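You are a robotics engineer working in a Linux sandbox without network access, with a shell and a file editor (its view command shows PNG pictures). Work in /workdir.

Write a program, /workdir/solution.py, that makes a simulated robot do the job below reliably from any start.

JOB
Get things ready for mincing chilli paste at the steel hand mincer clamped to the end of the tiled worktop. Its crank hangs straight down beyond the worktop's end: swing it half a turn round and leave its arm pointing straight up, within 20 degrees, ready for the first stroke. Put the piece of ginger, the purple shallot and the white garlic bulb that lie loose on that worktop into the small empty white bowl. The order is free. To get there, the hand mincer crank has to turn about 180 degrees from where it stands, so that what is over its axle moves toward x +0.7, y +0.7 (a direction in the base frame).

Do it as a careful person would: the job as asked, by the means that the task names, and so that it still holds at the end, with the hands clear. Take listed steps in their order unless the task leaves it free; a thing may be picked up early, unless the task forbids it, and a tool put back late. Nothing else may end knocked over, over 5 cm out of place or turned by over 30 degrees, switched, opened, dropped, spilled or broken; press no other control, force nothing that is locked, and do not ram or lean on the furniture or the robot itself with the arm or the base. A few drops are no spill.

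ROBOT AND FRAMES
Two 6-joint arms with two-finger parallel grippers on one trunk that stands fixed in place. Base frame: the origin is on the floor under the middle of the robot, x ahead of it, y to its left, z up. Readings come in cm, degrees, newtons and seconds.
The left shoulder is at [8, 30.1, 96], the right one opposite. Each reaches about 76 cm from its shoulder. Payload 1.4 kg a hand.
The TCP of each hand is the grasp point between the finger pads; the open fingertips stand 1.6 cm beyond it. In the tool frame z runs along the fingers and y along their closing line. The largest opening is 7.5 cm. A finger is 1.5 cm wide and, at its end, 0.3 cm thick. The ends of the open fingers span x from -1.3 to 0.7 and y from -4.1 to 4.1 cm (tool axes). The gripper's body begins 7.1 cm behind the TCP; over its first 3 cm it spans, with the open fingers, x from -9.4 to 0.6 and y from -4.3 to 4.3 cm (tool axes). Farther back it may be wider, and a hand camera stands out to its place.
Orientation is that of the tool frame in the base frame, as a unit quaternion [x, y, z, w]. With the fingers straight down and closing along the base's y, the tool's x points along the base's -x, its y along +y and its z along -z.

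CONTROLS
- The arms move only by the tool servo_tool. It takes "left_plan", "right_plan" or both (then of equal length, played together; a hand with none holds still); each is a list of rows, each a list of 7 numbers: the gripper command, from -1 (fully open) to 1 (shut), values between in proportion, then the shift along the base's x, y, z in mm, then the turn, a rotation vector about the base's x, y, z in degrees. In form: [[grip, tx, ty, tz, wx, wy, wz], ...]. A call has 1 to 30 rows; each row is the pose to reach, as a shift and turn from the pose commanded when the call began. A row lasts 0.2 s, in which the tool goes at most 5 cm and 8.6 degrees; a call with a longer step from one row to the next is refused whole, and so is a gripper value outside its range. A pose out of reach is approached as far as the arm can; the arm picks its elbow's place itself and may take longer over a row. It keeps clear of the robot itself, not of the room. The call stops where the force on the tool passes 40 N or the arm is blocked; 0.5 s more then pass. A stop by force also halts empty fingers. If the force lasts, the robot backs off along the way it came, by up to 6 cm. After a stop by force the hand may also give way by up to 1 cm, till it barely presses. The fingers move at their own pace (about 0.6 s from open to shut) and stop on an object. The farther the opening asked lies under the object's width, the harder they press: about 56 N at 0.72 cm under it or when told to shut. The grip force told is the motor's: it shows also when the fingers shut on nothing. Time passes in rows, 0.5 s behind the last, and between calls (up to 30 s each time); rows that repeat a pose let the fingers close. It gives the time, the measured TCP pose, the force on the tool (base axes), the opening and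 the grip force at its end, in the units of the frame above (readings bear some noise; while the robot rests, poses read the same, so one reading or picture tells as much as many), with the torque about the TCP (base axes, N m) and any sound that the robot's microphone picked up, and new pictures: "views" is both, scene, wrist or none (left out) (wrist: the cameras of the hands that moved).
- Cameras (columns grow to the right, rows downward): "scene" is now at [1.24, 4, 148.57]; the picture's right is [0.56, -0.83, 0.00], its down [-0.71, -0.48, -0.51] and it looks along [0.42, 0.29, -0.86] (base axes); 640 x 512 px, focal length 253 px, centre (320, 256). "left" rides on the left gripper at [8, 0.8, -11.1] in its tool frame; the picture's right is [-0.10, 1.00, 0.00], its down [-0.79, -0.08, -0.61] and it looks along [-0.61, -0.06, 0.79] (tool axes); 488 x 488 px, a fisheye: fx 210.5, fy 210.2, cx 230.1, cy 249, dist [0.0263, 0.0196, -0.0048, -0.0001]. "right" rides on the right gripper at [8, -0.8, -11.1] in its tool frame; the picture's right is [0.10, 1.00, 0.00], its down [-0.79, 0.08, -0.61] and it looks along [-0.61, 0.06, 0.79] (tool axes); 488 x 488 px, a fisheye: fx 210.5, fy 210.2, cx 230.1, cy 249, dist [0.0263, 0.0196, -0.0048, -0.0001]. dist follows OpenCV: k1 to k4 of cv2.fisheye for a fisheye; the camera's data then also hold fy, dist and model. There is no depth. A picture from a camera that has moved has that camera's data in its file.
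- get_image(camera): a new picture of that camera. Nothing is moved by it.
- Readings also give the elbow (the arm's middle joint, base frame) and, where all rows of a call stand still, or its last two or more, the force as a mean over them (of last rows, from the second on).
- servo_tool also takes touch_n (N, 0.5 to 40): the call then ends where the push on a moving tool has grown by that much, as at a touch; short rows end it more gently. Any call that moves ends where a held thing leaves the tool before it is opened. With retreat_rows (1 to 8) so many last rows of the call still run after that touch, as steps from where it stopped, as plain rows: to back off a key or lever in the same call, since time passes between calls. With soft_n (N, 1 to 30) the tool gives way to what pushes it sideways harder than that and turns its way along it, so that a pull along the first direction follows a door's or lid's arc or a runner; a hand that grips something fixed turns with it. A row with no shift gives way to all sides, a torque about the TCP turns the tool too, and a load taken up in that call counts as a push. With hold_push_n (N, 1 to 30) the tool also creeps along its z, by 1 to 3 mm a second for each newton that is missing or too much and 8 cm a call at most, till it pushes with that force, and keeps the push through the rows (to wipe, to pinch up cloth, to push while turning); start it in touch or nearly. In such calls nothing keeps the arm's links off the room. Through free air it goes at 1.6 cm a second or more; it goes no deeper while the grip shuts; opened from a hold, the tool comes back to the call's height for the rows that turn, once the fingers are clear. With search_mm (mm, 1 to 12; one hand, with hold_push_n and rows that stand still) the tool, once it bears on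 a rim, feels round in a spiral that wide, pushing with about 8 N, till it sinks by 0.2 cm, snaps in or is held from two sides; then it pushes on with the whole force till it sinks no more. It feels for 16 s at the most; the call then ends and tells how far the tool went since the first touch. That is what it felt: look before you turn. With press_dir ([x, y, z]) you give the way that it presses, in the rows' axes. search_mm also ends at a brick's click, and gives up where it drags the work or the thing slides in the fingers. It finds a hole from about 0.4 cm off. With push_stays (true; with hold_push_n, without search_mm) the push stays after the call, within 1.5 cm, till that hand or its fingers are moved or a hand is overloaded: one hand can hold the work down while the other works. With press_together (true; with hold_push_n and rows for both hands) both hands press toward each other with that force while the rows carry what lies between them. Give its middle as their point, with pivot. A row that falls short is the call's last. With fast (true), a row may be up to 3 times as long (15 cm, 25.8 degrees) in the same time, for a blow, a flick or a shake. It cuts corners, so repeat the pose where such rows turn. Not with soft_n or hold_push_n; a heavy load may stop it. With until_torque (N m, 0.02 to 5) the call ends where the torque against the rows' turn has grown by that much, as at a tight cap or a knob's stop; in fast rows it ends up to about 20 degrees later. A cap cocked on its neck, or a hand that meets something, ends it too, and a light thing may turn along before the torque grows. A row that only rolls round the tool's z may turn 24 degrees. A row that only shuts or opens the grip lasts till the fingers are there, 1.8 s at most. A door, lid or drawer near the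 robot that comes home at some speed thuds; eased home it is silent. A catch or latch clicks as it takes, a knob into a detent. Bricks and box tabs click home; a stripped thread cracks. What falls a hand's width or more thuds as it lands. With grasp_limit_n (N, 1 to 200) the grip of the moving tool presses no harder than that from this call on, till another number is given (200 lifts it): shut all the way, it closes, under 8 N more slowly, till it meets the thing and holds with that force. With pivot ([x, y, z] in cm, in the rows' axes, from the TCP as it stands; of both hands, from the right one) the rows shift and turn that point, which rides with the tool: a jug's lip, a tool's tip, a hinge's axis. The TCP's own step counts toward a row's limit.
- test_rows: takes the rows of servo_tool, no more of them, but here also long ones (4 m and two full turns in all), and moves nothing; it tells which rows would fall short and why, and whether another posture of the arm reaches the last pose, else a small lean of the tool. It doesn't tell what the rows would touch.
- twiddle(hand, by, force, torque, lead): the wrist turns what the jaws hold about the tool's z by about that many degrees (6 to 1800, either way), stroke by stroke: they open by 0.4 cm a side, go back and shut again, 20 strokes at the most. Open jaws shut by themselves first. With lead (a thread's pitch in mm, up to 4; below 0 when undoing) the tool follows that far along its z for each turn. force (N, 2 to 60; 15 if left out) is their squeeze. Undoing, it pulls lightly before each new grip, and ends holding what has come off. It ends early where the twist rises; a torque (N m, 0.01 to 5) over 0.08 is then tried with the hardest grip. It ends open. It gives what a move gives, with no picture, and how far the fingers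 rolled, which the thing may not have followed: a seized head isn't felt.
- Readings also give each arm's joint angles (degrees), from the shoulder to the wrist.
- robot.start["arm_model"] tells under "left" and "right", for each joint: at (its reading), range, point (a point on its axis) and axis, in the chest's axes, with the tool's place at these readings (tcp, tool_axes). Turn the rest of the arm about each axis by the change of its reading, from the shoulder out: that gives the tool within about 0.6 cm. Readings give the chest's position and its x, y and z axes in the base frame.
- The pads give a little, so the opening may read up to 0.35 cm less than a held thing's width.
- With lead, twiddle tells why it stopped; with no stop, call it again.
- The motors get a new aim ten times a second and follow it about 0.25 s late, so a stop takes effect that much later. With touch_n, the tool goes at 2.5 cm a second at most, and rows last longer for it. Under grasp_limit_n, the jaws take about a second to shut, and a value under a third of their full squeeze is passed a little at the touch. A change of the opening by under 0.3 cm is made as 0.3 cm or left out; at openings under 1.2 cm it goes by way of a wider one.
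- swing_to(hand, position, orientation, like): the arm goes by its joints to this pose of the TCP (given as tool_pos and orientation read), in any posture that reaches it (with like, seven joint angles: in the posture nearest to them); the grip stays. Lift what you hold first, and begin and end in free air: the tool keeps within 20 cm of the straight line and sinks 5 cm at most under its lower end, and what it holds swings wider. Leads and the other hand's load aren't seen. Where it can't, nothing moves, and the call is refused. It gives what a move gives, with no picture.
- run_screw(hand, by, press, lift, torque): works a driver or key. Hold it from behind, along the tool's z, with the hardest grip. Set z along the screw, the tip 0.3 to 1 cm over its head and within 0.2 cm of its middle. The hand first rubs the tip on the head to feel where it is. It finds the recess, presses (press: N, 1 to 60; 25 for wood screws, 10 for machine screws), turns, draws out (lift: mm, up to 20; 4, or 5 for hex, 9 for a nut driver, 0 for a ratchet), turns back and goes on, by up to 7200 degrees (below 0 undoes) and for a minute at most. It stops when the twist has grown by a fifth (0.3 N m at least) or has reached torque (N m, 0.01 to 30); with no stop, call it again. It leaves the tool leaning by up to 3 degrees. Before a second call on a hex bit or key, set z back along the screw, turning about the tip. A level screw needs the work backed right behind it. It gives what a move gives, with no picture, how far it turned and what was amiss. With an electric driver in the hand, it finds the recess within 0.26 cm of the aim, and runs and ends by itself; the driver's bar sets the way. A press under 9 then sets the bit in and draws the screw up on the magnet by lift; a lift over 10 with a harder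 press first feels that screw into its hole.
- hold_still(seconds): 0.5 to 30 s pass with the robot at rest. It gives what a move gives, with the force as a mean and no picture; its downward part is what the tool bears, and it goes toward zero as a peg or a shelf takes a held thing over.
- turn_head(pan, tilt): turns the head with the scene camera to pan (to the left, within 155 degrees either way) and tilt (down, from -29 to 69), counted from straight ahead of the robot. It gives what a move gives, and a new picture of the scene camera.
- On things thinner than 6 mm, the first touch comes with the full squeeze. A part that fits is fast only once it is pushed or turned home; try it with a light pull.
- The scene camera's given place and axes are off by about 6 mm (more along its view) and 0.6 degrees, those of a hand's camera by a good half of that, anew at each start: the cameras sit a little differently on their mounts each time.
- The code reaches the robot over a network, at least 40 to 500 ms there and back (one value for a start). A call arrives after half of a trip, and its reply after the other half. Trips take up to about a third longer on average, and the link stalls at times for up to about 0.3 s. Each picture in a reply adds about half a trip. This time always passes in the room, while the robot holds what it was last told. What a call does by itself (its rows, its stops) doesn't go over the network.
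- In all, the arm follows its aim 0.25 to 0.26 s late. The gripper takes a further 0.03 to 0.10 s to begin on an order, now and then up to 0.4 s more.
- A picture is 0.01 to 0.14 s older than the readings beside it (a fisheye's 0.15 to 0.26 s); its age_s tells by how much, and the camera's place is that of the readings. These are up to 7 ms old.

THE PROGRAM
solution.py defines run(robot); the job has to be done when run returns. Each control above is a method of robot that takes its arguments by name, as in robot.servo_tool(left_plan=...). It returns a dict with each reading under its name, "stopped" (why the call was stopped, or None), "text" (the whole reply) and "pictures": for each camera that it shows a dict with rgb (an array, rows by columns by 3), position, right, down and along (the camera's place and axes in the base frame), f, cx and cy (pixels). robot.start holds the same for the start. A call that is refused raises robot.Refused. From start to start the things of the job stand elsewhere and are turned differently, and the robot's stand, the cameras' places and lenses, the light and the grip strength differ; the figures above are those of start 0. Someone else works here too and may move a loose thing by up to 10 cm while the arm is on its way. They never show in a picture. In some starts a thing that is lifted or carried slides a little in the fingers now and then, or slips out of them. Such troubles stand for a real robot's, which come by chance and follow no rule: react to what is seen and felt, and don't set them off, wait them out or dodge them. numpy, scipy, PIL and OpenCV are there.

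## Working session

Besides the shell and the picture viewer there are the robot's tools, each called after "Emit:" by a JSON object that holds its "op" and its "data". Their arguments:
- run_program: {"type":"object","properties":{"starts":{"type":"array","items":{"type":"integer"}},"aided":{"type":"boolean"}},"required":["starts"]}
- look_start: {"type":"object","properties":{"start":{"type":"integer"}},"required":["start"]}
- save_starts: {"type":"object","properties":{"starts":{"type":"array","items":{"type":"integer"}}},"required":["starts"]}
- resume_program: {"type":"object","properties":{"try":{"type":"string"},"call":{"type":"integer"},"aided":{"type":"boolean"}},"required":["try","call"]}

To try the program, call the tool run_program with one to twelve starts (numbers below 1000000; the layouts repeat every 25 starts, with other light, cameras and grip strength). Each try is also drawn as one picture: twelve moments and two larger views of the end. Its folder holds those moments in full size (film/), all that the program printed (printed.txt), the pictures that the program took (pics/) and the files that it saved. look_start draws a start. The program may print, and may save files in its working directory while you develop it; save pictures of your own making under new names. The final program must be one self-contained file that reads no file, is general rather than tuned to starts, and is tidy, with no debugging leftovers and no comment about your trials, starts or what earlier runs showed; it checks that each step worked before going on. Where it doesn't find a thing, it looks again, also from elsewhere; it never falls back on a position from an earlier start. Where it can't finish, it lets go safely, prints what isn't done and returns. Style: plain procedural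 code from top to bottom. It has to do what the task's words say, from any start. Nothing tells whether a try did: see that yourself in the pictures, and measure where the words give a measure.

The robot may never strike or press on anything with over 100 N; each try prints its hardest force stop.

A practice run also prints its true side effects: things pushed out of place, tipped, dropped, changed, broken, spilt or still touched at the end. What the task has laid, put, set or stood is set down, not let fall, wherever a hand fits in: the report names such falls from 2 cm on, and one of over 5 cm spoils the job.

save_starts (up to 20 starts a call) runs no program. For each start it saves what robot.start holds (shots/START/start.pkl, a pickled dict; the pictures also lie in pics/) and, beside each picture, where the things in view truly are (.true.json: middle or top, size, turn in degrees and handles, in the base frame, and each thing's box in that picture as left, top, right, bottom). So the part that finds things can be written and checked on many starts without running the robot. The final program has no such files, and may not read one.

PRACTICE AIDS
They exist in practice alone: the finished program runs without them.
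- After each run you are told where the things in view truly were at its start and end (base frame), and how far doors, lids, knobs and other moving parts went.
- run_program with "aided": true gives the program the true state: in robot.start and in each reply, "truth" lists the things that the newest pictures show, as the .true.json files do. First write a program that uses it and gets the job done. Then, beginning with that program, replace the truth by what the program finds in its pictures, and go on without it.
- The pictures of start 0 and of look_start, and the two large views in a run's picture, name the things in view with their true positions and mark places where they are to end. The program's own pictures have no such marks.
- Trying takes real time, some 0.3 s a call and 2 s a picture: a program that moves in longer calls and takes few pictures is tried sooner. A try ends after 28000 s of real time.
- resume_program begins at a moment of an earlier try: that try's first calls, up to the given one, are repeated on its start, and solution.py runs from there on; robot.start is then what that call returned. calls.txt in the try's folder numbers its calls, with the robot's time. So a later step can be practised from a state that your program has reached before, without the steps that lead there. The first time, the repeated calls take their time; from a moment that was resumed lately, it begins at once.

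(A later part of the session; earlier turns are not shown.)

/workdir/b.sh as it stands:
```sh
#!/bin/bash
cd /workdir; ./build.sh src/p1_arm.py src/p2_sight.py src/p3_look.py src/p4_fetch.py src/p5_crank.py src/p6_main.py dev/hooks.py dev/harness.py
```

```bash
cd /workdir; cat src/p2_sight.py
```

```text
# ---------------------------------------------------------------- shapes

WORKTOP = 73.9
TO_WALL = np.array([1.0, 1.0, 0.0]) / np.sqrt(2)
OFF_END = np.cross(UP, TO_WALL)
ROOM_AXES = np.array([TO_WALL, OFF_END, UP])

# Tint is log(red / green) and log(green / blue) against the worktop's. Level is the height over the
# worktop of the middle that is tracked: the rim's for a dish. Length is that of the axis of a long thing.
KINDS = {
    "bowl": SimpleNamespace(tint=(0.027, 0.058), radius=5.9, level=5.55, height=5.6, length=0.0, dish=True),
    "plate": SimpleNamespace(tint=(-0.80, 0.42), radius=10.0, level=2.2, height=2.4, length=0.0, dish=True),
    "ginger": SimpleNamespace(tint=(0.25, 0.41), radius=1.6, level=1.3, height=2.7, length=5.2, dish=False),
    "garlic": SimpleNamespace(tint=(0.065, 0.055), radius=2.1, level=1.7, height=3.7, length=0.0, dish=False),
    "shallot": SimpleNamespace(tint=(0.40, 0.15), radius=1.4, level=1.4, height=3.1, length=0.0, dish=False),
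    "grip": SimpleNamespace(tint=(0.27, 0.33), radius=1.2, level=3.5, height=4.7, length=6.3, dish=False),
}
LOOSE = ("ginger", "garlic", "shallot")


def unit(vectors):
    return vectors / np.linalg.norm(vectors, axis=-1, keepdims=True)


def box_points(xs, ys, zs):
    return np.stack(np.meshgrid(xs, ys, zs), -1).reshape(-1, 3)


def finger_points(gap, side):
    """Points on one finger, in the tool frame."""
    points = []
    for z in np.linspace(1.6, -6.2, 11):
        back = np.interp(z, [-6.2, -5, -4, -2, 0, 1.6], [-9.6, -9.5, -7.2, -4.2, -2.0, -0.6])
        thick = np.interp(z, [-5.8, 1.6], [2.4, 0.3])
        points.append(box_points(np.linspace(back, 0.65, 4), side * (gap / 2 + np.array([0, thick])), z))
    return np.vstack(points)


def hand_parts(gap):
    """Points on the two fingers, the body with its motor and the camera, in the tool frame."""
    body = np.vstack([box_points(np.linspace(-9.4, 0.6, 5), np.linspace(-4.6, 4.6, 7), [-6.8, -10]),
                      box_points([-7.6, -1.2], [-3.2, 0, 3.2], [-13, -17, -22])])
    camera = box_points([3, 5.5, 7.4, 10.3], [-2.2, 0, 2.2], [-10.6, -13.6])
    return finger_points(gap, -1), finger_points(gap, 1), body, camera


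def thing_points(name, middle, axis):
    """Points on a loose thing: a ball, drawn out along its axis if it is long."""
    kind = KINDS[name]
    ball = unit(np.delete(box_points(*[[-1.0, 0.0, 1.0]] * 3), 13, 0))
    if not kind.length:
        return middle + kind.radius * ball
    stations = [(-0.62, 0.5), (-0.3, 0.75), (0.0, 0.95), (0.3, 0.75), (0.62, 0.5)]
    return np.vstack([middle + at * kind.length * axis + size * kind.radius * ball for at, size in stations])


# ---------------------------------------------------------------- pictures

def to_pixels(lens, points):
    """Pixels of points that are given in the camera's frame."""
    x, y, z = np.moveaxis(points, -1, 0)
    if lens.get("model") == "fisheye":
        radial = np.hypot(x, y) + 1e-9
        angle = np.arctan2(radial, z)
        scale = angle * np.polyval([*lens["dist"][::-1], 1], angle ** 2) / radial
    else:
        scale = 1 / np.maximum(z, 1e-3)
    return np.stack([lens["cx"] + lens["f"] * scale * x, lens["cy"] + lens.get("fy", lens["f"]) * scale * y], -1)


def to_rays(lens, pixels):
    """Unit rays of pixels, in the camera's frame."""
    x, y = (pixels[..., 0] - lens["cx"]) / lens["f"], (pixels[..., 1] - lens["cy"]) / lens.get("fy", lens["f"])
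    if lens.get("model") != "fisheye":
        return unit(np.stack([x, y, np.ones_like(x)], -1))
    angle = radial = np.hypot(x, y) + 1e-9
    for _ in range(10):
        angle = radial / np.polyval([*lens["dist"][::-1], 1], angle ** 2)
    return np.stack([x * np.sin(angle) / radial, y * np.sin(angle) / radial, np.cos(angle)], -1)


def told_camera(picture):
    """A camera's place and orientation as the robot tells them."""
    axes = np.array([picture["right"], picture["down"], picture["along"]], float).T
    return np.array(picture["position"], float), Rotation.from_matrix(axes)


def sample(view, image, points):
    """An image's values where these points in the room appear; nan outside of it."""
    seen = to_pixels(view.lens, (points - view.place) @ view.turn.as_matrix()).astype(np.float32)
    return cv2.remap(image, seen, None, cv2.INTER_LINEAR, borderValue=(np.nan,) * 4)


def grid_around(middle, reach, step, axes=np.eye(3)[:2]):
    """A square grid of points in the plane of two axes; level if they are left out."""
    steps = np.arange(-round(reach / step), round(reach / step) + 1) * step
    return middle + steps[None, :, None] * axes[0] + steps[:, None, None] * axes[1]


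def meet_plane(view, ray, point, normal=UP):
    """Where a ray of the camera meets the plane through a point."""
    direction = view.turn.apply(ray)
    return view.place + direction * ((point - view.place) @ normal) / (direction @ normal)


def hidden_by_hand(job, hand, lens):
    """The pixels of a hand's camera that show the hand, what it holds or the black border."""
    arm = job.arms[hand]
    parts = list(hand_parts(job.reading[hand + "_finger_gap"])[:3])
    if arm.load is not None:
        parts.append(arm.load.points)
    errors = job.errors[hand]
    turn = (arm.mount_turn * Rotation.from_rotvec(errors[:3], degrees=True)).as_matrix()
    hidden = np.ones(lens["rgb"].shape[:2], np.uint8)
    cv2.circle(hidden, (round(lens["cx"]), round(lens["cy"])), round(1.15 * lens["f"]), 0, -1)
    for part in parts:
        pixels = to_pixels(lens, (part - arm.mount - arm.mount_turn.apply(errors[3:6])) @ turn)
        cv2.fillConvexPoly(hidden, cv2.convexHull(pixels.round().astype(np.int32)), 1)
    return cv2.dilate(hidden, cv2.getStructuringElement(cv2.MORPH_ELLIPSE, (11, 11))) > 0


def make_view(job, camera, picture):
    """Work a picture up: its colours and the camera's orientation in the room."""
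    rgb = np.asarray(picture["rgb"])
    red, green, blue = np.moveaxis(np.log(rgb.astype(np.float32) + 6), -1, 0)
    colour = cv2.GaussianBlur(np.dstack([red - green, green - blue, green]), (0, 0), 0.7)
    view = SimpleNamespace(camera=camera, lens=picture, colour=colour, sights={}, joints=None)
    hidden = np.zeros(green.shape, bool)
    if camera in job.arms:
        arm = job.arms[camera]
        place, turn = told_camera(picture)
        turn = turn * arm.mount_turn.inv()
        view.joints = joints_for(camera, place - turn.apply(arm.mount), turn)
        hidden = hidden_by_hand(job, camera, picture)
        if job.reading[camera + "_finger_gap"] > FULL_GAP - 0.05:
            arm.brightest = np.maximum(arm.brightest, rgb[..., 1].astype(np.float32))
            arm.tips = find_fingertips(arm, picture)
    colour[hidden | (cv2.dilate(rgb.max(2), np.ones((2, 2), np.uint8)) > 252)] = np.nan
    places, turns = camera_poses(job, camera, [view], job.errors[camera])
    view.place, view.turn = places[0], turns[0]
    view.room_turn, view.room_weight = align_with_room(view, hidden)
    view.turn = view.room_turn
    job.views.append(view)
    return view


def find_fingertips(arm, lens):
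    """Pairs of an open fingertip in the tool frame and its ray, from what has stayed dark in all pictures."""
    found = []
    for side in (-1, 1):
        tip = np.array([0.65, side * (FULL_GAP / 2 + 0.2), 1.6])
        corner = (to_pixels(lens, arm.mount_turn.inv().apply(tip - arm.mount)) - 18).round().astype(int)
        patch = arm.brightest[corner[1]:corner[1] + 48, corner[0]:corner[0] + 37]
        patch = cv2.resize(patch, None, fx=4, fy=4, interpolation=cv2.INTER_LINEAR)
        dark, bright = np.percentile(patch[-24:], 10), np.percentile(patch[:64], 40)
        labels = cv2.connectedComponents((patch < (dark + bright) / 2).astype(np.uint8))[1]
        rows, columns = np.nonzero(labels == labels[-1, patch[-1].argmin()])
        end = rows < rows.min() + 12
        around = patch[max(rows.min() - 24, 0):max(rows.min() - 8, 1), max(columns[end].min() - 12, 0):columns[end].max() + 12]
        if bright > 1.6 * dark and rows.min() > 12 and np.ptp(columns[end]) < 32 and around.min() > 0.4 * dark + 0.6 * bright:
            found.append((tip, to_rays(lens, corner + np.array([columns[end].mean(), rows.min()]) / 4 - [0.4, 1.0])))
    return found


def align_with_room(view, hidden):
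    """The camera's orientation at which straight edges run along the room's axes, and how well it is known."""
    gray = cv2.cvtColor(np.ascontiguousarray(view.lens["rgb"]), cv2.COLOR_RGB2GRAY)
    segments = cv2.createLineSegmentDetector().detect(gray)[0]
    ends = np.zeros((0, 2, 2)) if segments is None else segments.reshape(-1, 2, 2).astype(float)
    length = np.linalg.norm(ends[:, 0] - ends[:, 1], axis=1)
    column, row = np.clip(ends.mean(1), 0, np.array(gray.shape[::-1]) - 1).astype(int).T
    keep = (length > 10) & ~hidden[row, column]
    rays, length = to_rays(view.lens, ends[keep]), length[keep]
    normals, middles = unit(np.cross(rays[:, 0], rays[:, 1])), unit(rays.sum(1))
    turn, each = view.turn, np.arange(len(length))
    for spread in (6, 5, 4, 3, 2, 1.5, 1, 0.7, 0.5, 0.5, 0.5):
        across = normals @ turn.as_matrix().T
        lever = np.sqrt(np.maximum(1 - (middles @ turn.as_matrix().T @ ROOM_AXES.T) ** 2, 0)) + 1e-3
        misses = np.degrees(across @ ROOM_AXES.T) / lever
        axis = np.abs(misses).argmin(1)
        miss, lever = misses[each, axis], lever[each, axis]
        variance = spread ** 2 + (20 / length) ** 2
        weight = np.minimum(length, 60) / 20 / variance / (1 + miss ** 2 / variance) ** 2 * (lever > 0.25)
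        slopes = np.cross(across, ROOM_AXES[axis]) / lever[:, None]
        information = (slopes.T * weight) @ slopes + np.eye(3) / 25
        pull = (slopes.T * weight) @ miss + (turn * view.turn.inv()).as_rotvec(degrees=True) / 25
        turn = Rotation.from_rotvec(-np.linalg.solve(information, pull), degrees=True) * turn
    covariance = 2 * np.linalg.inv(information) + 0.25 ** 2 * np.eye(3)
    return turn, np.linalg.cholesky(np.linalg.inv(covariance)).T


# ---------------------------------------------------------------- finding things

def ground_colour(view, middle, reach):
    """The commonest pale colour round a place: the worktop's, or the wall's behind the crank."""
    colours = sample(view, view.colour, grid_around(middle, reach, reach / 40)).reshape(-1, 3)
    colours = colours[np.abs(colours[:, :2]).max(1) < 0.25]
    if len(colours) < 100:
        return None
    colours = colours[colours[:, 2] > np.percentile(colours[:, 2], 85) - 0.45]
    seeds = colours[::len(colours) // 150 + 1]
    close = np.linalg.norm(colours[None, :, :2] - seeds[:, None, :2], axis=2) < 0.022
    return np.median(colours[close[close.sum(1).argmax()]], 0)


def likeness(colour, tint):
    """From 0 for the ground's colour and for strange ones to 1 for this tint."""
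    tint = np.array(tint, np.float32)
    size = np.linalg.norm(tint)
    along = colour[..., :2] @ tint / size ** 2
    across = (colour[..., 0] * tint[1] - colour[..., 1] * tint[0]) / size ** 2
    width = 0.3 * np.abs(along) + 0.03 / size
    return np.clip(along, 0, 1) / (1 + (across / width) ** 4) / (1 + (along / 2.2) ** 8)


def bare(colour):
    """1 where the worktop itself shows."""
    plain = (np.linalg.norm(colour[..., :2], axis=-1) < 0.045) & (colour[..., 2] > -0.8)
    return np.where(np.isnan(colour[..., 2]), np.nan, plain).astype(np.float32)


def mean_within(image, inner, outer):
    """The mean of the known values in a ring round each cell, and the share of them that is known."""
    span = np.arange(-int(outer), int(outer) + 1)
    distance = np.hypot(*np.meshgrid(span, span))
    ring = ((distance >= inner) & (distance <= outer)).astype(np.float32)
    known, total = (cv2.filter2D(layer.astype(np.float32), -1, ring / ring.sum(), borderType=cv2.BORDER_CONSTANT)
                    for layer in (~np.isnan(image), np.nan_to_num(image)))
    return total / np.maximum(known, 0.05), known


def search(view, colour, like, name, middle, reach, allowed):
    """The level place within reach of a middle that looks most like the thing, and how much so, up to 1."""
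    kind = KINDS[name]
    step = min(kind.radius / 5, 0.5)
    points = grid_around(middle, reach + 2.6 * kind.radius, step)
    seen = sample(view, like, points)
    inner = (1.15 if kind.dish else 1.6) * kind.radius / step
    inside, known = mean_within(seen, 0, (0.95 if kind.dish else 0.8) * kind.radius / step)
    score = (inside - mean_within(seen, inner, inner + 1.5 / step)[0]) * np.minimum(known / 0.6, 1)
    if allowed is None:
        score *= np.minimum(mean_within(bare(sample(view, colour, points)), inner, inner + 1.5 / step)[0] / 0.3, 1)
    else:
        score *= allowed(points)
    score[np.linalg.norm(points - middle, axis=2) > reach] = 0
    best = np.unravel_index(score.argmax(), score.shape)
    view.score = score[best]  #DBG
    return points[best], score[best]


def facing_axes(view, middle):
    """Two axes at right angles to the line of sight to a place."""
    sight = unit(middle - view.place)
    first = unit(np.cross(sight, view.turn.apply([0, 1, 0])))
    return np.array([first, np.cross(sight, first)])


def fit_outline(view, like, name, middle):
    """Fit a circle to a round thing's outline. Gives its middle and how many cm that may be off, or None."""
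    kind = KINDS[name]
    axes = np.eye(3)[:2] if kind.dish else facing_axes(view, middle)
    angles = np.linspace(0, 2 * np.pi, 48, endpoint=False)
    spokes = np.c_[np.cos(angles), np.sin(angles)]
    radius = kind.radius
    for _ in range(3):
        radii = radius + min(0.8 * radius, 2.2) * np.linspace(-1, 1, 41)
        along = sample(view, like, middle + radii[None, :, None] * (spokes @ axes)[:, None])
        windows = np.lib.stride_tricks.sliding_window_view(along, 13, axis=1)
        drop = np.nan_to_num(windows @ np.array([1, 2, 3, 4, 4, 3, 0, -3, -4, -4, -3, -2, -1]) / 17, nan=-1)
        at = drop[:, 1:-1].argmax(1) + 1
        before, best, after = (drop[np.arange(48), at + shift] for shift in (-1, 0, 1))
        good = (best > 0.25) & (np.minimum(before, after) > -1) & (best >= np.maximum(before, after))
        if kind.dish:
            sight = middle + radius * spokes @ axes - view.place
            good &= np.sum(sight[:, :2] * spokes, 1) > 0.25 * sight[:, 2]
        if good.sum() < 13:
            return None
        edges = radii[at[good] + 6, None] * spokes[good]
        noise = 0.04 + 0.7 * np.linalg.norm(middle - view.place) / view.lens["f"]
        slack = 0.03 * kind.radius if kind.dish else 0.15 * kind.radius

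        def misfit(circle):
            return np.r_[(np.linalg.norm(edges - circle[:2], axis=1) - circle[2]) / noise, 2 * (circle[2] - kind.radius) / slack]

        fit = least_squares(misfit, [0, 0, radius], loss="cauchy")
        middle, radius = middle + fit.x[:2] @ axes, fit.x[2]
    agree = np.abs(fit.fun[:-1]) < 2.5
    view.info = (int(agree.sum()), round(radius, 2))  #DBG
    if agree.sum() < 13 or abs(radius / kind.radius - 1) > (0.15 if kind.dish else 0.3):
        return None
    slopes = np.vstack([np.c_[spokes[good][agree], np.ones(agree.sum())] / noise / 2, [0, 0, 1 / slack]])
    return middle, np.sqrt(np.linalg.eigvalsh(np.linalg.inv(slopes.T @ slopes)[:2, :2])[-1]), None


def fit_blob(view, like, name, middle):
    """The middle of a long thing's patch, how many cm that may be off and its level axis, or None."""
    kind = KINDS[name]
    points = grid_around(middle, 8, 0.1, facing_axes(view, middle))
    seen = sample(view, like, points)
    patch = cv2.morphologyEx((seen > 0.45).astype(np.uint8), cv2.MORPH_CLOSE, np.ones((5, 5), np.uint8))
    labels = cv2.connectedComponents(patch)[1]
    patch = labels == np.bincount(labels[70:91, 70:91].ravel(), minlength=2)[1:].argmax() + 1
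    area = patch.sum() * 0.01 / (2 * kind.radius * (kind.length + kind.radius))
    rim = (cv2.dilate(patch.astype(np.uint8), np.ones((5, 5), np.uint8)) > 0) & ~patch
    view.info = (round(area, 2), round(np.isnan(seen[rim]).mean(), 2))  #DBG
    if not 0.25 < area < 1.6 or np.isnan(seen[rim]).mean() > 0.12:
        return None
    rays = points[patch] - view.place
    sight = rays.mean(0)
    level = rays[:, :2] * ((middle[2] - view.place[2]) / rays[:, 2:])
    spread = np.cov(level.T) - np.outer(sight[:2], sight[:2]) / sight[2] ** 2 * (kind.height - kind.level) ** 2 / 5
    axis = np.r_[np.linalg.eigh(spread)[1][:, 1], 0]
    # The nearer end looks larger, so the middle is taken in the plane through the axis.
    normal = sight - (sight @ axis) * axis
    depth = np.clip((sight @ normal) / (rays @ normal), 0.7, 1.4)
    centre = view.place + np.average(rays * depth[:, None], 0, depth ** 3)
    return centre, 0.15 + 3 * np.isnan(seen[rim]).mean(), axis


def spot(view, name, middle, reach, allowed=None, bowl=None):
    """Look for a thing near a place, on the bare worktop unless a test of places or a bowl round it is given.

    Gives its ray, the ray's doubt in degrees, its place, its axis and its score, or None.
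    """
    kind = KINDS[name]
    view.score = view.info = None  #DBG
    if bowl is None:
        ground, tint = ground_colour(view, middle, max(reach, 10) + 1.5 * kind.radius), kind.tint
    else:
        ground, tint = ground_colour(view, bowl, 4), np.subtract(kind.tint, KINDS["bowl"].tint)
    if ground is None:
        return None
    colour = view.colour - ground
    like = likeness(colour, tint)
    if kind.dish:
        like[colour[..., 0] > 0.11] = np.nan  # what lies in a dish tells nothing about the dish
    rough, score = search(view, colour, like, name, middle, reach, allowed)
    if score < (0.55 if kind.dish else 0.4):
        return None
    fit = (fit_blob if kind.length else fit_outline)(view, like, name, rough)
    if fit is None:
        return None
    centre, doubt, axis = fit
    ray = view.turn.inv().apply(unit(centre - view.place))
    doubt = np.hypot(0.25, np.degrees(np.hypot(doubt, 0.08) / np.linalg.norm(centre - view.place)))
    return SimpleNamespace(ray=ray, doubt=doubt, place=meet_plane(view, ray, middle), axis=axis, score=score)


# ---------------------------------------------------------------- calibration

TIP_DOUBT = 0.25
# How far off each camera's turn and place on its mount and the six joints of its arm may be.
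ERROR_SPREAD = {
    "scene": np.array([0.6, 0.6, 0.6, 0.45, 0.45, 0.8, 1, 1, 1, 1, 1, 1]),
    "left": np.array([0.35, 0.35, 0.35, 0.3, 0.3, 0.7, 1.5, 3, 3.5, 4, 2.5, 2.5]),
    "right": np.array([0.35, 0.35, 0.35, 0.3, 0.3, 0.7, 1.5, 3, 3.5, 4, 2.5, 2.5]),
}


def camera_poses(job, camera, views, errors):
    """Where a camera truly was at these views, given its errors."""
    if camera in job.arms:
        arm = job.arms[camera]
        places, turns = tool_pose(camera, np.array([view.joints for view in views]) + errors[6:])
        places, turns = places + turns.apply(arm.mount), turns * arm.mount_turn
    else:
        places, turns = zip(*[told_camera(view.lens) for view in views])
        places, turns = np.array(places), Rotation.concatenate(turns)
    return places + turns.apply(errors[3:6]), turns * Rotation.from_rotvec(errors[:3], degrees=True)


def calibrate(job):
    """Fit the errors of cameras and joints, and the landmarks' places, to all that has been seen."""
    groups = []
    for camera in ERROR_SPREAD:
        views = [view for view in job.views if view.camera == camera]
        sights = [(k, mark, sight.ray, sight.doubt) for k, view in enumerate(views) for mark, sight in view.sights.items()]
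        tips = job.arms[camera].tips if camera in job.arms else []
        if views:
            groups.append((camera, views, Rotation.concatenate([view.room_turn.inv() for view in views]),
                           np.array([view.room_weight for view in views]),
                           [np.array(column) for column in zip(*sights)], np.array(tips)))
    first = np.array([mark.first for mark in job.marks]).reshape(-1, 3)
    cut = 12 * len(groups)

    def misfit(guess):
        marks = guess[cut:].reshape(-1, 3)
        parts = [(marks - first) / [30, 30, 0.25]]
        for (camera, views, from_room, weights, sights, tips), errors in zip(groups, guess[:cut].reshape(-1, 12)):
            places, turns = camera_poses(job, camera, views, errors)
            parts += [errors / ERROR_SPREAD[camera] / 2,
                      np.einsum("nij,nj->ni", weights, (turns * from_room).as_rotvec(degrees=True)) / 2]
            if sights:
                k, mark, rays, doubts = sights
                parts.append(np.degrees(turns[k].apply(rays) - unit(marks[mark] - places[k])) / doubts[:, None] / 2)
            if len(tips):
                arm = job.arms[camera]
                seen = Rotation.from_rotvec(errors[:3], degrees=True).apply(tips[:, 1])
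                due = unit(arm.mount_turn.inv().apply(tips[:, 0] - arm.mount) - errors[3:6])
                parts.append(np.degrees(seen - due) / TIP_DOUBT / 2)
        return np.concatenate([part.ravel() for part in parts])

    guess = np.concatenate([job.errors[group[0]] for group in groups] + [mark.place for mark in job.marks])
    guess = least_squares(misfit, guess, loss="soft_l1", max_nfev=12, ftol=1e-3).x
    guess = least_squares(misfit, guess, loss="cauchy", max_nfev=8, ftol=1e-3).x
    job.cost = misfit(guess)  #DBG
    for mark, place in zip(job.marks, guess[cut:].reshape(-1, 3)):
        mark.place = place
    for (camera, views, *_), errors in zip(groups, guess[:cut].reshape(-1, 12)):
        job.errors[camera] = errors
        if camera in job.arms:
            job.arms[camera].offsets = errors[6:]
        for view, place, turn in zip(views, *camera_poses(job, camera, views, errors)):
            view.place, view.turn = place, turn


def note_sight(job, view, name, sight, still_within=1.5):
    """Enter a sight of a thing. A thing that is new or has been moved becomes a new landmark."""
    thing = job.things.get(name)
    if thing is not None:
        miss = np.linalg.norm(np.cross(job.marks[thing.mark].place - view.place, view.turn.apply(sight.ray)))
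    if thing is None or miss > still_within:
        job.marks.append(SimpleNamespace(first=sight.place, place=sight.place))
        thing = job.things[name] = SimpleNamespace(mark=len(job.marks) - 1, axis=None)
    thing.place, thing.axis = sight.place, sight.axis
    view.sights[thing.mark] = sight
```

```bash
cd /workdir; cat src/p3_look.py; cat dev/summ.py; ./b.sh; ls runs
```

```text
# ---------------------------------------------------------------- looking round

SAFE_LEVEL = WORKTOP + 7.6
PARKED = {"left": ([31.0, 37.5, 99.0], 15), "right": ([29.0, -35.0, 99.0], 0)}
WITHIN_REACH = np.array([50.0, 5.0, WORKTOP]), 36
HEAD_AIMS = [(10, 54), (-5, 58), (22, 50)]
# Reach, height over the worktop, lean and roll of the hand for the views that calibrate an arm.
SURVEY_POSES = [(48, 16, 12, 85), (40, 18, 25, 0), (50, 15, 35, -85)]


def tool_points(arm, gap=None):
    """Points on a hand and on what it holds, in the tool frame."""
    parts = hand_parts(arm.gap if gap is None else gap)
    return np.vstack(parts if arm.load is None else [*parts, arm.load.points])


def carried(points, places, turns):
    """Points of the tool frame in the room, for each of many poses."""
    return places[:, None] + points @ turns.as_matrix().transpose(0, 2, 1)


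def travel(job, hand, place, turn):
    """Go to a true pose by the joints, rising where the hand would dip toward what stands on the worktop."""
    arm = job.arms[hand]
    path = np.linspace(arm.aim + arm.offsets, joints_for(hand, np.array(place), turn), 17)
    places, turns = tool_pose(hand, path)
    rise = np.maximum(SAFE_LEVEL - carried(tool_points(arm), places, turns)[..., 2].min(1), 0)
    arrived = play(job, hand, motor_joints(job, hand, places + rise[:, None] * UP, turns), pace=2.8)
    return arrived and np.linalg.norm(true_pose(job, hand)[0] - places[-1] - rise[-1] * UP) < 3


def park(job, hand):
    """Take an arm out of the head camera's view and out of the other arm's way."""
    place, heading = PARKED[hand]
    if np.linalg.norm(true_pose(job, hand)[0] - place) > 4:
        travel(job, hand, place, hand_turn(heading, 12))


def take_view(job, camera):
    """A new picture of a camera, worked up."""
    if camera in job.arms:
        play(job, camera, [job.arms[camera].aim])
    return make_view(job, camera, job.robot.get_image(camera=camera)["pictures"][camera])


def head_view(job, pan, tilt):
    job.reading = job.robot.turn_head(pan=pan, tilt=tilt)
    return make_view(job, "scene", job.reading["pictures"]["scene"])


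def through_bowl(job, view, ray, margin=0.2):
    """Whether a ray goes into the bowl's opening, made wider by a margin."""
    bowl = job.things.get("bowl")
    return bowl is not None and np.linalg.norm(meet_plane(view, ray, bowl.place) - bowl.place) < KINDS["bowl"].radius + margin


def is_gone(view, name, place):
    """Whether the bare worktop shows where a thing has been."""
    ground = ground_colour(view, place, 14)
    if ground is None:
        return False
    seen = bare(sample(view, view.colour - ground, grid_around(place, 0.6 * KINDS[name].radius, 0.2)))
    return np.nan_to_num(seen).mean() > 0.55


def follow_things(job, view, still_within=1.5):
    """Find again in a view what stands on the worktop, where it was or moved. Gives the names of what was seen."""
    seen = []
    for name, thing in list(job.things.items()):
        place = np.r_[job.marks[thing.mark].place[:2], WORKTOP + KINDS[name].level]
        sight = spot(view, name, place, 13 if name == "bowl" else 6 if np.isinf(still_within) else 3)
        if sight is None and np.isfinite(still_within) and is_gone(view, name, place):
            sight = spot(view, name, place, 14)
        if sight is not None and (name not in LOOSE or not through_bowl(job, view, sight.ray)):
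            note_sight(job, view, name, sight, still_within)
            seen.append(name)
    return seen


def refit(job, view):
    """Calibrate with a new view, and take the places of the things in it from that view."""
    calibrate(job)
    for name, thing in job.things.items():
        if thing.mark in view.sights:
            thing.place = meet_plane(view, view.sights[thing.mark].ray, np.array([0, 0, WORKTOP + KINDS[name].level]))


def look(job, hand):
    """Look at the worktop with a hand's camera. Gives the view and the names of what was seen."""
    view = take_view(job, hand)
    seen = follow_things(job, view)
    refit(job, view)
    return view, seen


def spot_anywhere(job, view, name):
    """Search a view for a thing anywhere within reach on the worktop."""
    middle, reach = WITHIN_REACH
    sight = spot(view, name, middle + KINDS[name].level * UP, reach)
    return None if sight is None or (name in LOOSE and through_bowl(job, view, sight.ray)) else sight


def spot_in_bowl(job, view, name):
    """Search a view for a thing inside the bowl."""
    bowl = job.things["bowl"].place
    sight = spot(view, name, np.r_[bowl[:2], WORKTOP + 1.5 + KINDS[name].level], 4.5, lambda points: 1, bowl)
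    return sight if sight is not None and through_bowl(job, view, sight.ray, -0.4) else None


def map_clutter(job, view):
    """Note how far each place of the worktop is from whatever else lies on it."""
    middle, reach = WITHIN_REACH
    points = grid_around(middle + UP, reach + 12, 0.5)
    colour = sample(view, view.colour - ground_colour(view, middle, reach), points)
    plain = cv2.morphologyEx((bare(colour) == 1).astype(np.uint8), cv2.MORPH_OPEN, np.ones((3, 3), np.uint8))
    top = np.zeros_like(plain)
    outlines = cv2.findContours(plain, cv2.RETR_EXTERNAL, cv2.CHAIN_APPROX_SIMPLE)[0]
    cv2.fillConvexPoly(top, cv2.convexHull(max(outlines, key=cv2.contourArea)), 1)
    clutter = (cv2.erode(top, np.ones((5, 5), np.uint8)) > 0) & (np.linalg.norm(colour[..., :2], axis=2) > 0.08)
    for name, thing in job.things.items():
        if name in LOOSE or name == "bowl":
            kind = KINDS[name]
            shown = meet_plane(view, view.turn.inv().apply(thing.place - view.place), middle + UP)
            for centre in (thing.place, shown):
                clutter &= np.linalg.norm((points - centre)[..., :2], axis=2) > kind.radius + kind.length / 2 + 1.8
    job.clutter = points[0, 0, :2], 0.5 * cv2.distanceTransform((~clutter).astype(np.uint8), cv2.DIST_L2, 3)


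def survey_views(job, hand, middle):
    """Three views of the worktop from well above it, with the hand in quite different postures."""
    base = ARM_BASE[hand]
    toward = unit((middle - base)[:2])
    heading = np.degrees(np.arctan2(toward[1], toward[0]))
    set_gap(job, hand, FULL_GAP)
    views = []
    for reach, height, lean, roll in SURVEY_POSES:
        travel(job, hand, np.r_[base[:2] + reach * toward, WORKTOP + height], hand_turn(heading, lean, roll * np.sign(base[1])))
        views.append(take_view(job, hand))
    return views


def ready_arm(job, hand):
    """Clear the way for an arm, and calibrate it at its first use."""
    park(job, "left" if hand == "right" else "right")
    if job.arms[hand].calibrated:
        return
    places = [thing.place for name, thing in job.things.items() if name != "plate"]
    views = survey_views(job, hand, np.mean(places, 0) if places else WITHIN_REACH[0])
    for still_within in (np.inf, 1.5):
        calibrate(job)
        for view in views:
            view.sights = {}
            follow_things(job, view, still_within)
    calibrate(job)
    for thing in job.things.values():
        thing.place = job.marks[thing.mark].place
    job.arms[hand].calibrated = True


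"""summ.py run [starts]: events and end state from the truth in the logs"""
import sys,glob,pickle,re,numpy as np
np.set_printoptions(suppress=True,linewidth=200,precision=1)
run=sys.argv[1]
for d in sorted(glob.glob('/workdir/runs/%s_start*'%run),key=lambda d:int(d.split('start')[1])):
    s=int(d.split('start')[1])
    if sys.argv[2:] and str(s) not in sys.argv[2:]: continue
    L=pickle.load(open(d+'/log.pkl','rb'));ev=[];last={};heldsince={}
    shut=False
    for i,e in enumerate(L):
        if e['kw'].get('grasp_limit_n',0)>10: shut=True
        for t in e['r'].get('truth') or []:
            n=t['name']
            if n not in('ginger','garlic','shallot','sauce bowl'): continue
            c=np.array(t['centre'])
            if n in last and np.linalg.norm((c-last[n])[:2])>1.5 and c[2]<76.9 and last[n][2]<76.9 and (n=='sauce bowl' or np.linalg.norm((c-last['sauce bowl'])[:2])>5): ev.append('%s moved %s@%d'%(n,(c-last[n])[:2],i))
            last[n]=c
    T=L[-1]['TR'];B=np.array(T['sauce bowl']['centre']);txt=open(d+'/dbg.txt').read()
    B0=[e['TR']['sauce bowl'] for e in L if 'sauce bowl' in e['TR']][0]
    fin=' '.join('%s r%.1f z%.1f'%(n[:2],np.linalg.norm((T[n]['centre']-B)[:2]),T[n]['centre'][2]-73.9) for n in('ginger','garlic','shallot'))
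    down=[float(x.split()[-1]) for x in re.findall(r'down \w+ from bowl \[([^\]]*)\]',txt)]
    print(s,fin,'down',down,'bowl %.1f %d'%(np.linalg.norm(B-B0['centre']),(T['sauce bowl']['yaw']-B0['yaw']+180)%360-180),'crank',re.findall(r'^crank (\S+) seen (\S+) true (\S+)',txt,re.M),'fails',txt.count('FETCH'),'caught',txt.count('CAUGHT'),'unseen',len(re.findall(r'bowl \w+ .* None$',txt,re.M)),*ev)
1322 solution.py
002_start1
004_start0
005_start4
006_start0
007_start0
007_start12
008_start0
008_start12
008_start19
008_start7
009_start0
009_start12
009_start19
009_start7
010_start0
010_start12
010_start19
010_start7
011_start0
011_start1
011_start10
011_start11
011_start2
011_start3
011_start4
011_start5
011_start6
011_start7
011_start8
011_start9
012_start0
013_start1
013_start10
013_start2
014_start1
014_start10
014_start2
015_start10
015_start2
016_start0
017_start0
017_start6
018_start1
018_start2
018_start3
018_start4
018_start5
018_start7
019_start7
020_start10
020_start11
020_start12
020_start13
020_start14
020_start7
020_start8
020_start9
```

Emit:
{"op": "run_program", "data": {"starts": [15,16,17,18,19,20], "aided": true}}

```text
start 15: the program ran to its end; ended at 231 s after 161 calls; force stops 0; side effects: none; picture: runs/021_start15/film.png
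truly, at the start (base frame, cm): hand mincer crank middle [61.9, 49.8, 79.6], turned to 0.0 degrees (shut 0.0, open 360.0); ginger middle [50.7, 12.9, 75.2], turned 27.0 degrees; sauce bowl middle [58.9, -6.3, 76.7], turned 130.0 degrees; shallot middle [53.5, 5.2, 75.4], turned 31.0 degrees; garlic middle [39.6, 3.5, 75.8], turned -39.0 degrees; chilli middle [57.1, 30.3, 74.4], turned 6.0 degrees; chilli middle [56.8, 24.9, 74.5], turned 165.0 degrees; chilli middle [62.0, 34.5, 74.5], turned -109.0 degrees; chilli middle [66.7, 23.7, 75.2], turned -150.0 degrees; chilli middle [69.1, 22.8, 75.3], turned 40.0 degrees; plastic dish middle [69.3, 21.2, 75.0], turned -135.0 degrees; chilli middle [69.9, 20.2, 75.3], turned -131.0 degrees
truly, at the end (base frame, cm): hand mincer crank middle [61.6, 49.4, 97.3], turned to 176.8 degrees (shut 0.0, open 360.0); ginger middle [60.4, -6.7, 76.7], turned 79.0 degrees; sauce bowl middle [58.9, -6.3, 76.7], turned 130.0 degrees; shallot middle [58.3, -3.2, 77.0], turned 107.0 degrees; garlic middle [56.4, -7.1, 77.3], turned -134.0 degrees; chilli middle [57.1, 30.3, 74.4], turned 6.0 degrees; chilli middle [56.8, 24.9, 74.5], turned 165.0 degrees; chilli middle [62.0, 34.5, 74.5], turned -109.0 degrees; chilli middle [66.7, 23.7, 75.2], turned -150.0 degrees
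truly, parts that move: hand mincer crank turns from 0 (shut) to 360 (open) degrees: 0 at the start, 0 to 176.8 on the way, 176.8 at the end

start 16: the program ran to its end; ended at 254 s after 161 calls; force stops 0; side effects: none; picture: runs/021_start16/film.png
truly, at the start (base frame, cm): hand mincer crank middle [61.9, 49.8, 79.6], turned to 0.0 degrees (shut 0.0, open 360.0); ginger middle [54.4, 14.4, 75.2], turned 118.0 degrees; sauce bowl middle [60.0, -6.6, 76.7], turned 140.0 degrees; shallot middle [48.5, 8.5, 75.4], turned 48.0 degrees; garlic middle [54.7, 3.4, 75.8], turned -179.0 degrees; chilli middle [56.8, 24.9, 74.5], turned 165.0 degrees; chilli middle [57.1, 30.3, 74.4], turned 6.0 degrees; chilli middle [62.0, 34.5, 74.5], turned -109.0 degrees; chilli middle [66.7, 23.7, 75.2], turned -150.0 degrees; chilli middle [69.1, 22.8, 75.3], turned 40.0 degrees; plastic dish middle [69.3, 21.2, 75.0], turned -135.0 degrees
truly, at the end (base frame, cm): hand mincer crank middle [61.7, 49.6, 97.3], turned to 178.0 degrees (shut 0.0, open 360.0); ginger middle [61.9, -6.4, 76.7], turned 89.0 degrees; sauce bowl middle [60.0, -6.4, 76.7], turned 142.0 degrees; shallot middle [58.7, -3.6, 76.9], turned 89.0 degrees; garlic middle [57.4, -6.7, 77.4], turned -116.0 degrees; chilli middle [57.1, 30.3, 74.4], turned 6.0 degrees; chilli middle [56.8, 24.9, 74.5], turned 165.0 degrees; chilli middle [62.0, 34.5, 74.5], turned -109.0 degrees
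truly, parts that move: hand mincer crank turns from 0 (shut) to 360 (open) degrees: 0 at the start, 0 to 178 on the way, 178 at the end; dry goods cupboard left door turns from 0 (shut) to 105 (open) degrees: 0 at the start, 0 to 0 on the way, 0 at the end

start 17: the program ran to its end; ended at 207 s after 144 calls; force stops 0; side effects: none; picture: runs/021_start17/film.png
truly, at the start (base frame, cm): hand mincer crank middle [61.9, 56.9, 79.6], turned to 0.0 degrees (shut 0.0, open 360.0); ginger middle [47.7, 20.0, 75.2], turned -13.0 degrees; sauce bowl middle [66.8, 4.1, 76.7], turned -142.0 degrees; shallot middle [39.8, 11.4, 75.4], turned -138.0 degrees; garlic middle [45.7, 6.6, 75.8], turned -27.0 degrees; chilli middle [56.8, 32.0, 74.5], turned 165.0 degrees; chilli middle [57.1, 37.3, 74.4], turned 6.0 degrees
truly, at the end (base frame, cm): hand mincer crank middle [61.9, 56.8, 97.3], turned to 179.9 degrees (shut 0.0, open 360.0); ginger middle [68.2, 4.0, 76.9], turned -92.0 degrees; sauce bowl middle [66.1, 4.3, 76.7], turned -142.0 degrees; shallot middle [65.5, 7.2, 76.6], turned -109.0 degrees; garlic middle [64.5, 2.3, 77.3], turned -14.0 degrees; chilli middle [57.1, 37.3, 74.4], turned 6.0 degrees; chilli middle [56.8, 32.0, 74.5], turned 165.0 degrees; chilli middle [62.0, 41.5, 74.5], turned -109.0 degrees; chilli middle [69.1, 29.8, 75.3], turned 40.0 degrees
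truly, parts that move: hand mincer crank turns from 0 (shut) to 360 (open) degrees: 0 at the start, 0 to 179.9 on the way, 179.9 at the end

start 18: the program ran to its end; ended at 217 s after 148 calls; force stops 0; side effects: none; picture: runs/021_start18/film.png
truly, at the start (base frame, cm): hand mincer crank middle [58.4, 53.3, 79.6], turned to 0.0 degrees (shut 0.0, open 360.0); ginger middle [44.3, 19.2, 75.2], turned -47.0 degrees; sauce bowl middle [58.3, 6.0, 76.7], turned -63.0 degrees; shallot middle [41.5, 14.5, 75.4], turned 114.0 degrees; garlic middle [47.2, -0.8, 75.8], turned 142.0 degrees; chilli middle [53.2, 28.5, 74.5], turned 165.0 degrees; chilli middle [53.6, 33.8, 74.4], turned 6.0 degrees; chilli middle [58.5, 38.0, 74.5], turned -109.0 degrees
truly, at the end (base frame, cm): hand mincer crank middle [58.2, 53.2, 97.3], turned to 178.6 degrees (shut 0.0, open 360.0); ginger middle [60.1, 6.3, 76.7], turned -84.0 degrees; sauce bowl middle [58.3, 6.1, 76.7], turned -61.0 degrees; shallot middle [57.6, 3.4, 77.0], turned 43.0 degrees; garlic middle [55.9, 6.4, 77.3], turned -94.0 degrees; chilli middle [53.6, 33.8, 74.4], turned 6.0 degrees; chilli middle [53.2, 28.5, 74.5], turned 165.0 degrees; chilli middle [58.5, 38.0, 74.5], turned -109.0 degrees; chilli middle [63.1, 27.2, 75.2], turned -150.0 degrees; chilli middle [65.6, 26.3, 75.3], turned 40.0 degrees; plastic dish middle [65.8, 24.8, 75.0], turned -135.0 degrees; chilli middle [66.4, 23.7, 75.3], turned -131.0 degrees
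truly, parts that move: hand mincer crank turns from 0 (shut) to 360 (open) degrees: 0 at the start, 0 to 178.6 on the way, 178.6 at the end; dry goods cupboard left door turns from 0 (shut) to 105 (open) degrees: 0 at the start, 0 to 0 on the way, 0 at the end

start 19: the program ran to its end; ended at 238 s after 147 calls; force stops 0; side effects: none; picture: runs/021_start19/film.png
truly, at the start (base frame, cm): hand mincer crank middle [61.9, 56.9, 79.6], turned to 0.0 degrees (shut 0.0, open 360.0); ginger middle [52.9, 22.3, 75.2], turned 126.0 degrees; sauce bowl middle [59.6, 5.3, 76.7], turned -135.0 degrees; shallot middle [48.9, 16.8, 75.4], turned 130.0 degrees; garlic middle [42.9, 8.6, 75.8], turned -133.0 degrees; chilli middle [56.8, 32.0, 74.5], turned 165.0 degrees; chilli middle [57.1, 37.3, 74.4], turned 6.0 degrees; chilli middle [62.0, 41.5, 74.5], turned -109.0 degrees; chilli middle [66.7, 30.7, 75.2], turned -150.0 degrees
truly, at the end (base frame, cm): hand mincer crank middle [62.0, 56.9, 97.3], turned to 180.9 degrees (shut 0.0, open 360.0); ginger middle [60.7, 6.3, 76.7], turned 111.0 degrees; sauce bowl middle [59.6, 5.6, 76.7], turned -132.0 degrees; shallot middle [59.0, 2.8, 76.8], turned 30.0 degrees; garlic middle [56.9, 5.9, 77.3], turned -53.0 degrees; chilli middle [57.1, 37.3, 74.4], turned 6.0 degrees; chilli middle [56.8, 32.0, 74.5], turned 165.0 degrees; chilli middle [62.0, 41.5, 74.5], turned -109.0 degrees; chilli middle [66.7, 30.7, 75.2], turned -150.0 degrees
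truly, parts that move: hand mincer crank turns from 0 (shut) to 360 (open) degrees: 0 at the start, 0 to 180.9 on the way, 180.9 at the end

start 20: the program ran to its end; ended at 234 s after 158 calls; force stops 0; side effects: none; picture: runs/021_start20/film.png
truly, at the start (base frame, cm): hand mincer crank middle [61.9, 49.8, 79.6], turned to 0.0 degrees (shut 0.0, open 360.0); ginger middle [48.2, 13.4, 75.2], turned 156.0 degrees; sauce bowl middle [58.7, 5.0, 76.7], turned -135.0 degrees; shallot middle [39.7, 3.8, 75.4], turned -134.0 degrees; garlic middle [54.6, -4.9, 75.8], turned -53.0 degrees; chilli middle [56.8, 24.9, 74.5], turned 165.0 degrees; chilli middle [57.1, 30.3, 74.4], turned 6.0 degrees; chilli middle [62.0, 34.5, 74.5], turned -109.0 degrees; chilli middle [66.7, 23.7, 75.2], turned -150.0 degrees
truly, at the end (base frame, cm): hand mincer crank middle [61.6, 49.4, 97.3], turned to 176.7 degrees (shut 0.0, open 360.0); ginger middle [58.4, 3.7, 76.7], turned 166.0 degrees; sauce bowl middle [58.6, 5.0, 76.7], turned -133.0 degrees; shallot middle [61.0, 6.2, 76.8], turned -103.0 degrees; garlic middle [57.7, 7.4, 77.4], turned 170.0 degrees; chilli middle [57.1, 30.3, 74.4], turned 6.0 degrees; chilli middle [56.8, 24.9, 74.5], turned 165.0 degrees; chilli middle [62.0, 34.5, 74.5], turned -109.0 degrees
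truly, parts that move: hand mincer crank turns from 0 (shut) to 360 (open) degrees: 0 at the start, 0 to 176.7 on the way, 176.7 at the end
```

```bash
cd /workdir; python3 dev/summ.py 021; cat runs/021_start16/dbg.txt | cut -c1-220
```

```text
15 gi r1.6 z2.8 ga r2.6 z3.4 sh r3.2 z3.1 down [4.5, 5.5, 5.6] bowl 0.0 0 crank [('181.1', '178', '176.8')] fails 0 caught 0 unseen 0
16 gi r1.9 z2.8 ga r2.6 z3.5 sh r3.1 z3.0 down [5.1, 5.5, 5.6] bowl 0.2 2 crank [('181.7', '181', '178.0')] fails 0 caught 0 unseen 0
17 gi r2.1 z3.0 ga r2.6 z3.4 sh r3.0 z2.7 down [4.8, 6.1, 4.9] bowl 0.7 0 crank [('181.5', '177', '179.9')] fails 0 caught 0 unseen 0
18 gi r1.8 z2.8 ga r2.4 z3.4 sh r2.8 z3.1 down [4.7, 5.2, 5.4] bowl 0.1 2 crank [('181.5', '178', '178.6')] fails 0 caught 0 unseen 0
19 gi r1.3 z2.8 ga r2.7 z3.4 sh r2.9 z2.9 down [4.1, 5.5, 5.2] bowl 0.3 3 crank [('181.7', '180', '180.9')] fails 0 caught 0 unseen 0
20 gi r1.3 z2.8 ga r2.6 z3.5 sh r2.7 z2.9 down [3.1, 5.7, 5.0] bowl 0.1 2 crank [('181.8', '179', '176.7')] fails 0 caught 0 unseen 0
    stock bowl out 0.8403603 (31, 6.11) True in 0.8403603 (31, 6.11) False
    stock plate out 0.84368324 (26, 9.96) True in 0.84368324 (26, 9.96) False
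    stock ginger out 0.87265307 (0.6, 0.0) True in 0.046739444 None False
    stock garlic out 0.8790221 (48, 1.89) True in 0.22520815 None False
    stock shallot out 0.8966745 (47, 1.23) True in 0.04588888 None False
survey 6.2 ['bowl', 'plate', 'ginger', 'garlic', 'shallot'] []
  plan ginger left 1.0 3.2 room 1.7 depth 0.96 fall 2.3 [-17.  63.  58.  48.  12.  48.] [-35.  69.  50.  24. -21. -85.]
  plan ginger right 123.0 1.3 room 1.7 depth 0.75 fall 1.5 [ 39.  86.  14.  80.   0. 105.] [ 28.  64.  56.  32.   2. -66.]
  near ginger 2.7 shift [ 0.07 -0.02  0.  ] off [0.17 0.02 3.32] landmark [-0.05  0.27  0.06]
  near ginger 0 shift [ 0.04 -0.03  0.  ] off [-0.12  0.06 -0.14] landmark [-0.08  0.26  0.09]
  lifted ginger gap 3.46 in tool [-0.24 -0.11  0.78] believed [-0.32  0.    0.85] shift [0.41 0.   0.  ]
  release 4.4 fall 2.5 [ 0.61 -0.35 -0.37]
   down ginger from bowl [ 0.7 -0.2  5.1]
    bowl ginger 0.72964686 (0.55, 0.0) [ 2.32 -1.44 -2.75]
   after ginger from bowl [ 2.1 -0.2  3. ]
  plan garlic left 1.3 3.9 room 1.9 depth 0.95 fall 2.0 [-27.  64.  57.  37.   9.  20.] [-33.  62.  66.   3.   0. -10.]
  plan garlic right 5.4 0.5 room 0.5 depth 0.95 fall 1.2 [39. 67. 56. 26. 23. 33.] [23. 57. 69. 19. -0. 10.]
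  near garlic 3.7 shift [-0.03  0.11  0.  ] off [ 0.08 -0.2   4.19] landmark [ 0.1  -0.25 -0.16]
  near garlic 0 shift [ 0.14 -0.25  0.  ] off [-0.22  0.27 -0.31] landmark [-0.04  0.03 -0.14]
  lifted garlic gap 4.14 in tool [-0.88  0.03  1.13] believed [-0.3  -0.    0.92] shift [0.93 0.08 0.  ]
  release 5.4 fall 1.7 [-0.6  -1.04 -0.17]
   down garlic from bowl [-0.3 -1.2  5.5]
    bowl ginger 0.83600456 (0.49, 0.0) [ 2.07 -0.36 -2.75]
    bowl garlic 0.76956433 (29, 1.99) [-1.72 -0.81 -2.35]
   after garlic from bowl [-2.6 -0.3  3.5]
  plan shallot left 0.0 6.1 room 5.1 depth 0.70 fall 2.3 [-21.  61.  62.  56.   0. -69.] [-35.  64.  57.  17.  -1.  49.]
  plan shallot right 1.6 2.0 room 7.1 depth 0.97 fall 1.5 [44. 64. 60. 27. 10. 18.] [ 23.  64.  54.  31. -17. -46.]
  near shallot 3.1 shift [-0.12 -0.47  0.  ] off [0.64 0.43 3.33] landmark [-0.08 -0.28  0.  ]
  near shallot 0 shift [-0.05 -0.14  0.  ] off [ 0.12  0.15 -0.08] landmark [-0.04 -0.17  0.01]
  lifted shallot gap 2.58 in tool [ 0.2  -0.17  0.35] believed [ 0.09 -0.    0.79] shift [0.66 0.46 0.  ]
  release 3.6 fall 1.2 [ 0.    2.4  -0.83]
   down shallot from bowl [-0.1  2.6  5.6]
    bowl ginger 0.8708385 (0.54, 0.0) [ 1.7   0.19 -2.75]
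    bowl garlic 0.5901581 (21, 2.48) [-3.22  1.19 -2.35]
    bowl shallot 0.71328586 (29, 1.31) [-1.17  2.59 -2.65]
   after shallot from bowl [-1.3  2.8  3. ]
    stock bowl out 0.7458144 (31, 5.99) True in 0.7458144 (31, 5.99) False
    stock plate out 0.8461396 (26, 9.98) True in 0.8461396 (26, 9.98) False
survey 176.5 ['bowl', 'plate'] ['ginger', 'garlic', 'shallot']
  grip 18 True (0.94, 0.0) [1.11 0.2  0.4 ]
  grip 13 True (0.68, 0.0) [1.   0.5  0.36]
  grip 7 True (0.69, 0.0) [0.44 0.38 0.59]
crank 181.7 seen 181 true 178.0 8(7):2.0/0.5 15(15):2.3/0.5 22(22):3.0/0.4 30(29):3.6/0.4 37(36):4.2/0.3 44(44):4.5/0.2 51(50):5.0/0.1 58(58):5.3/-0.1 66(65):5.5/-0.2 73(73):5.6/-0.3 81(80):5.7/-0.3 92(91):5.7/-0.3 101(1
```

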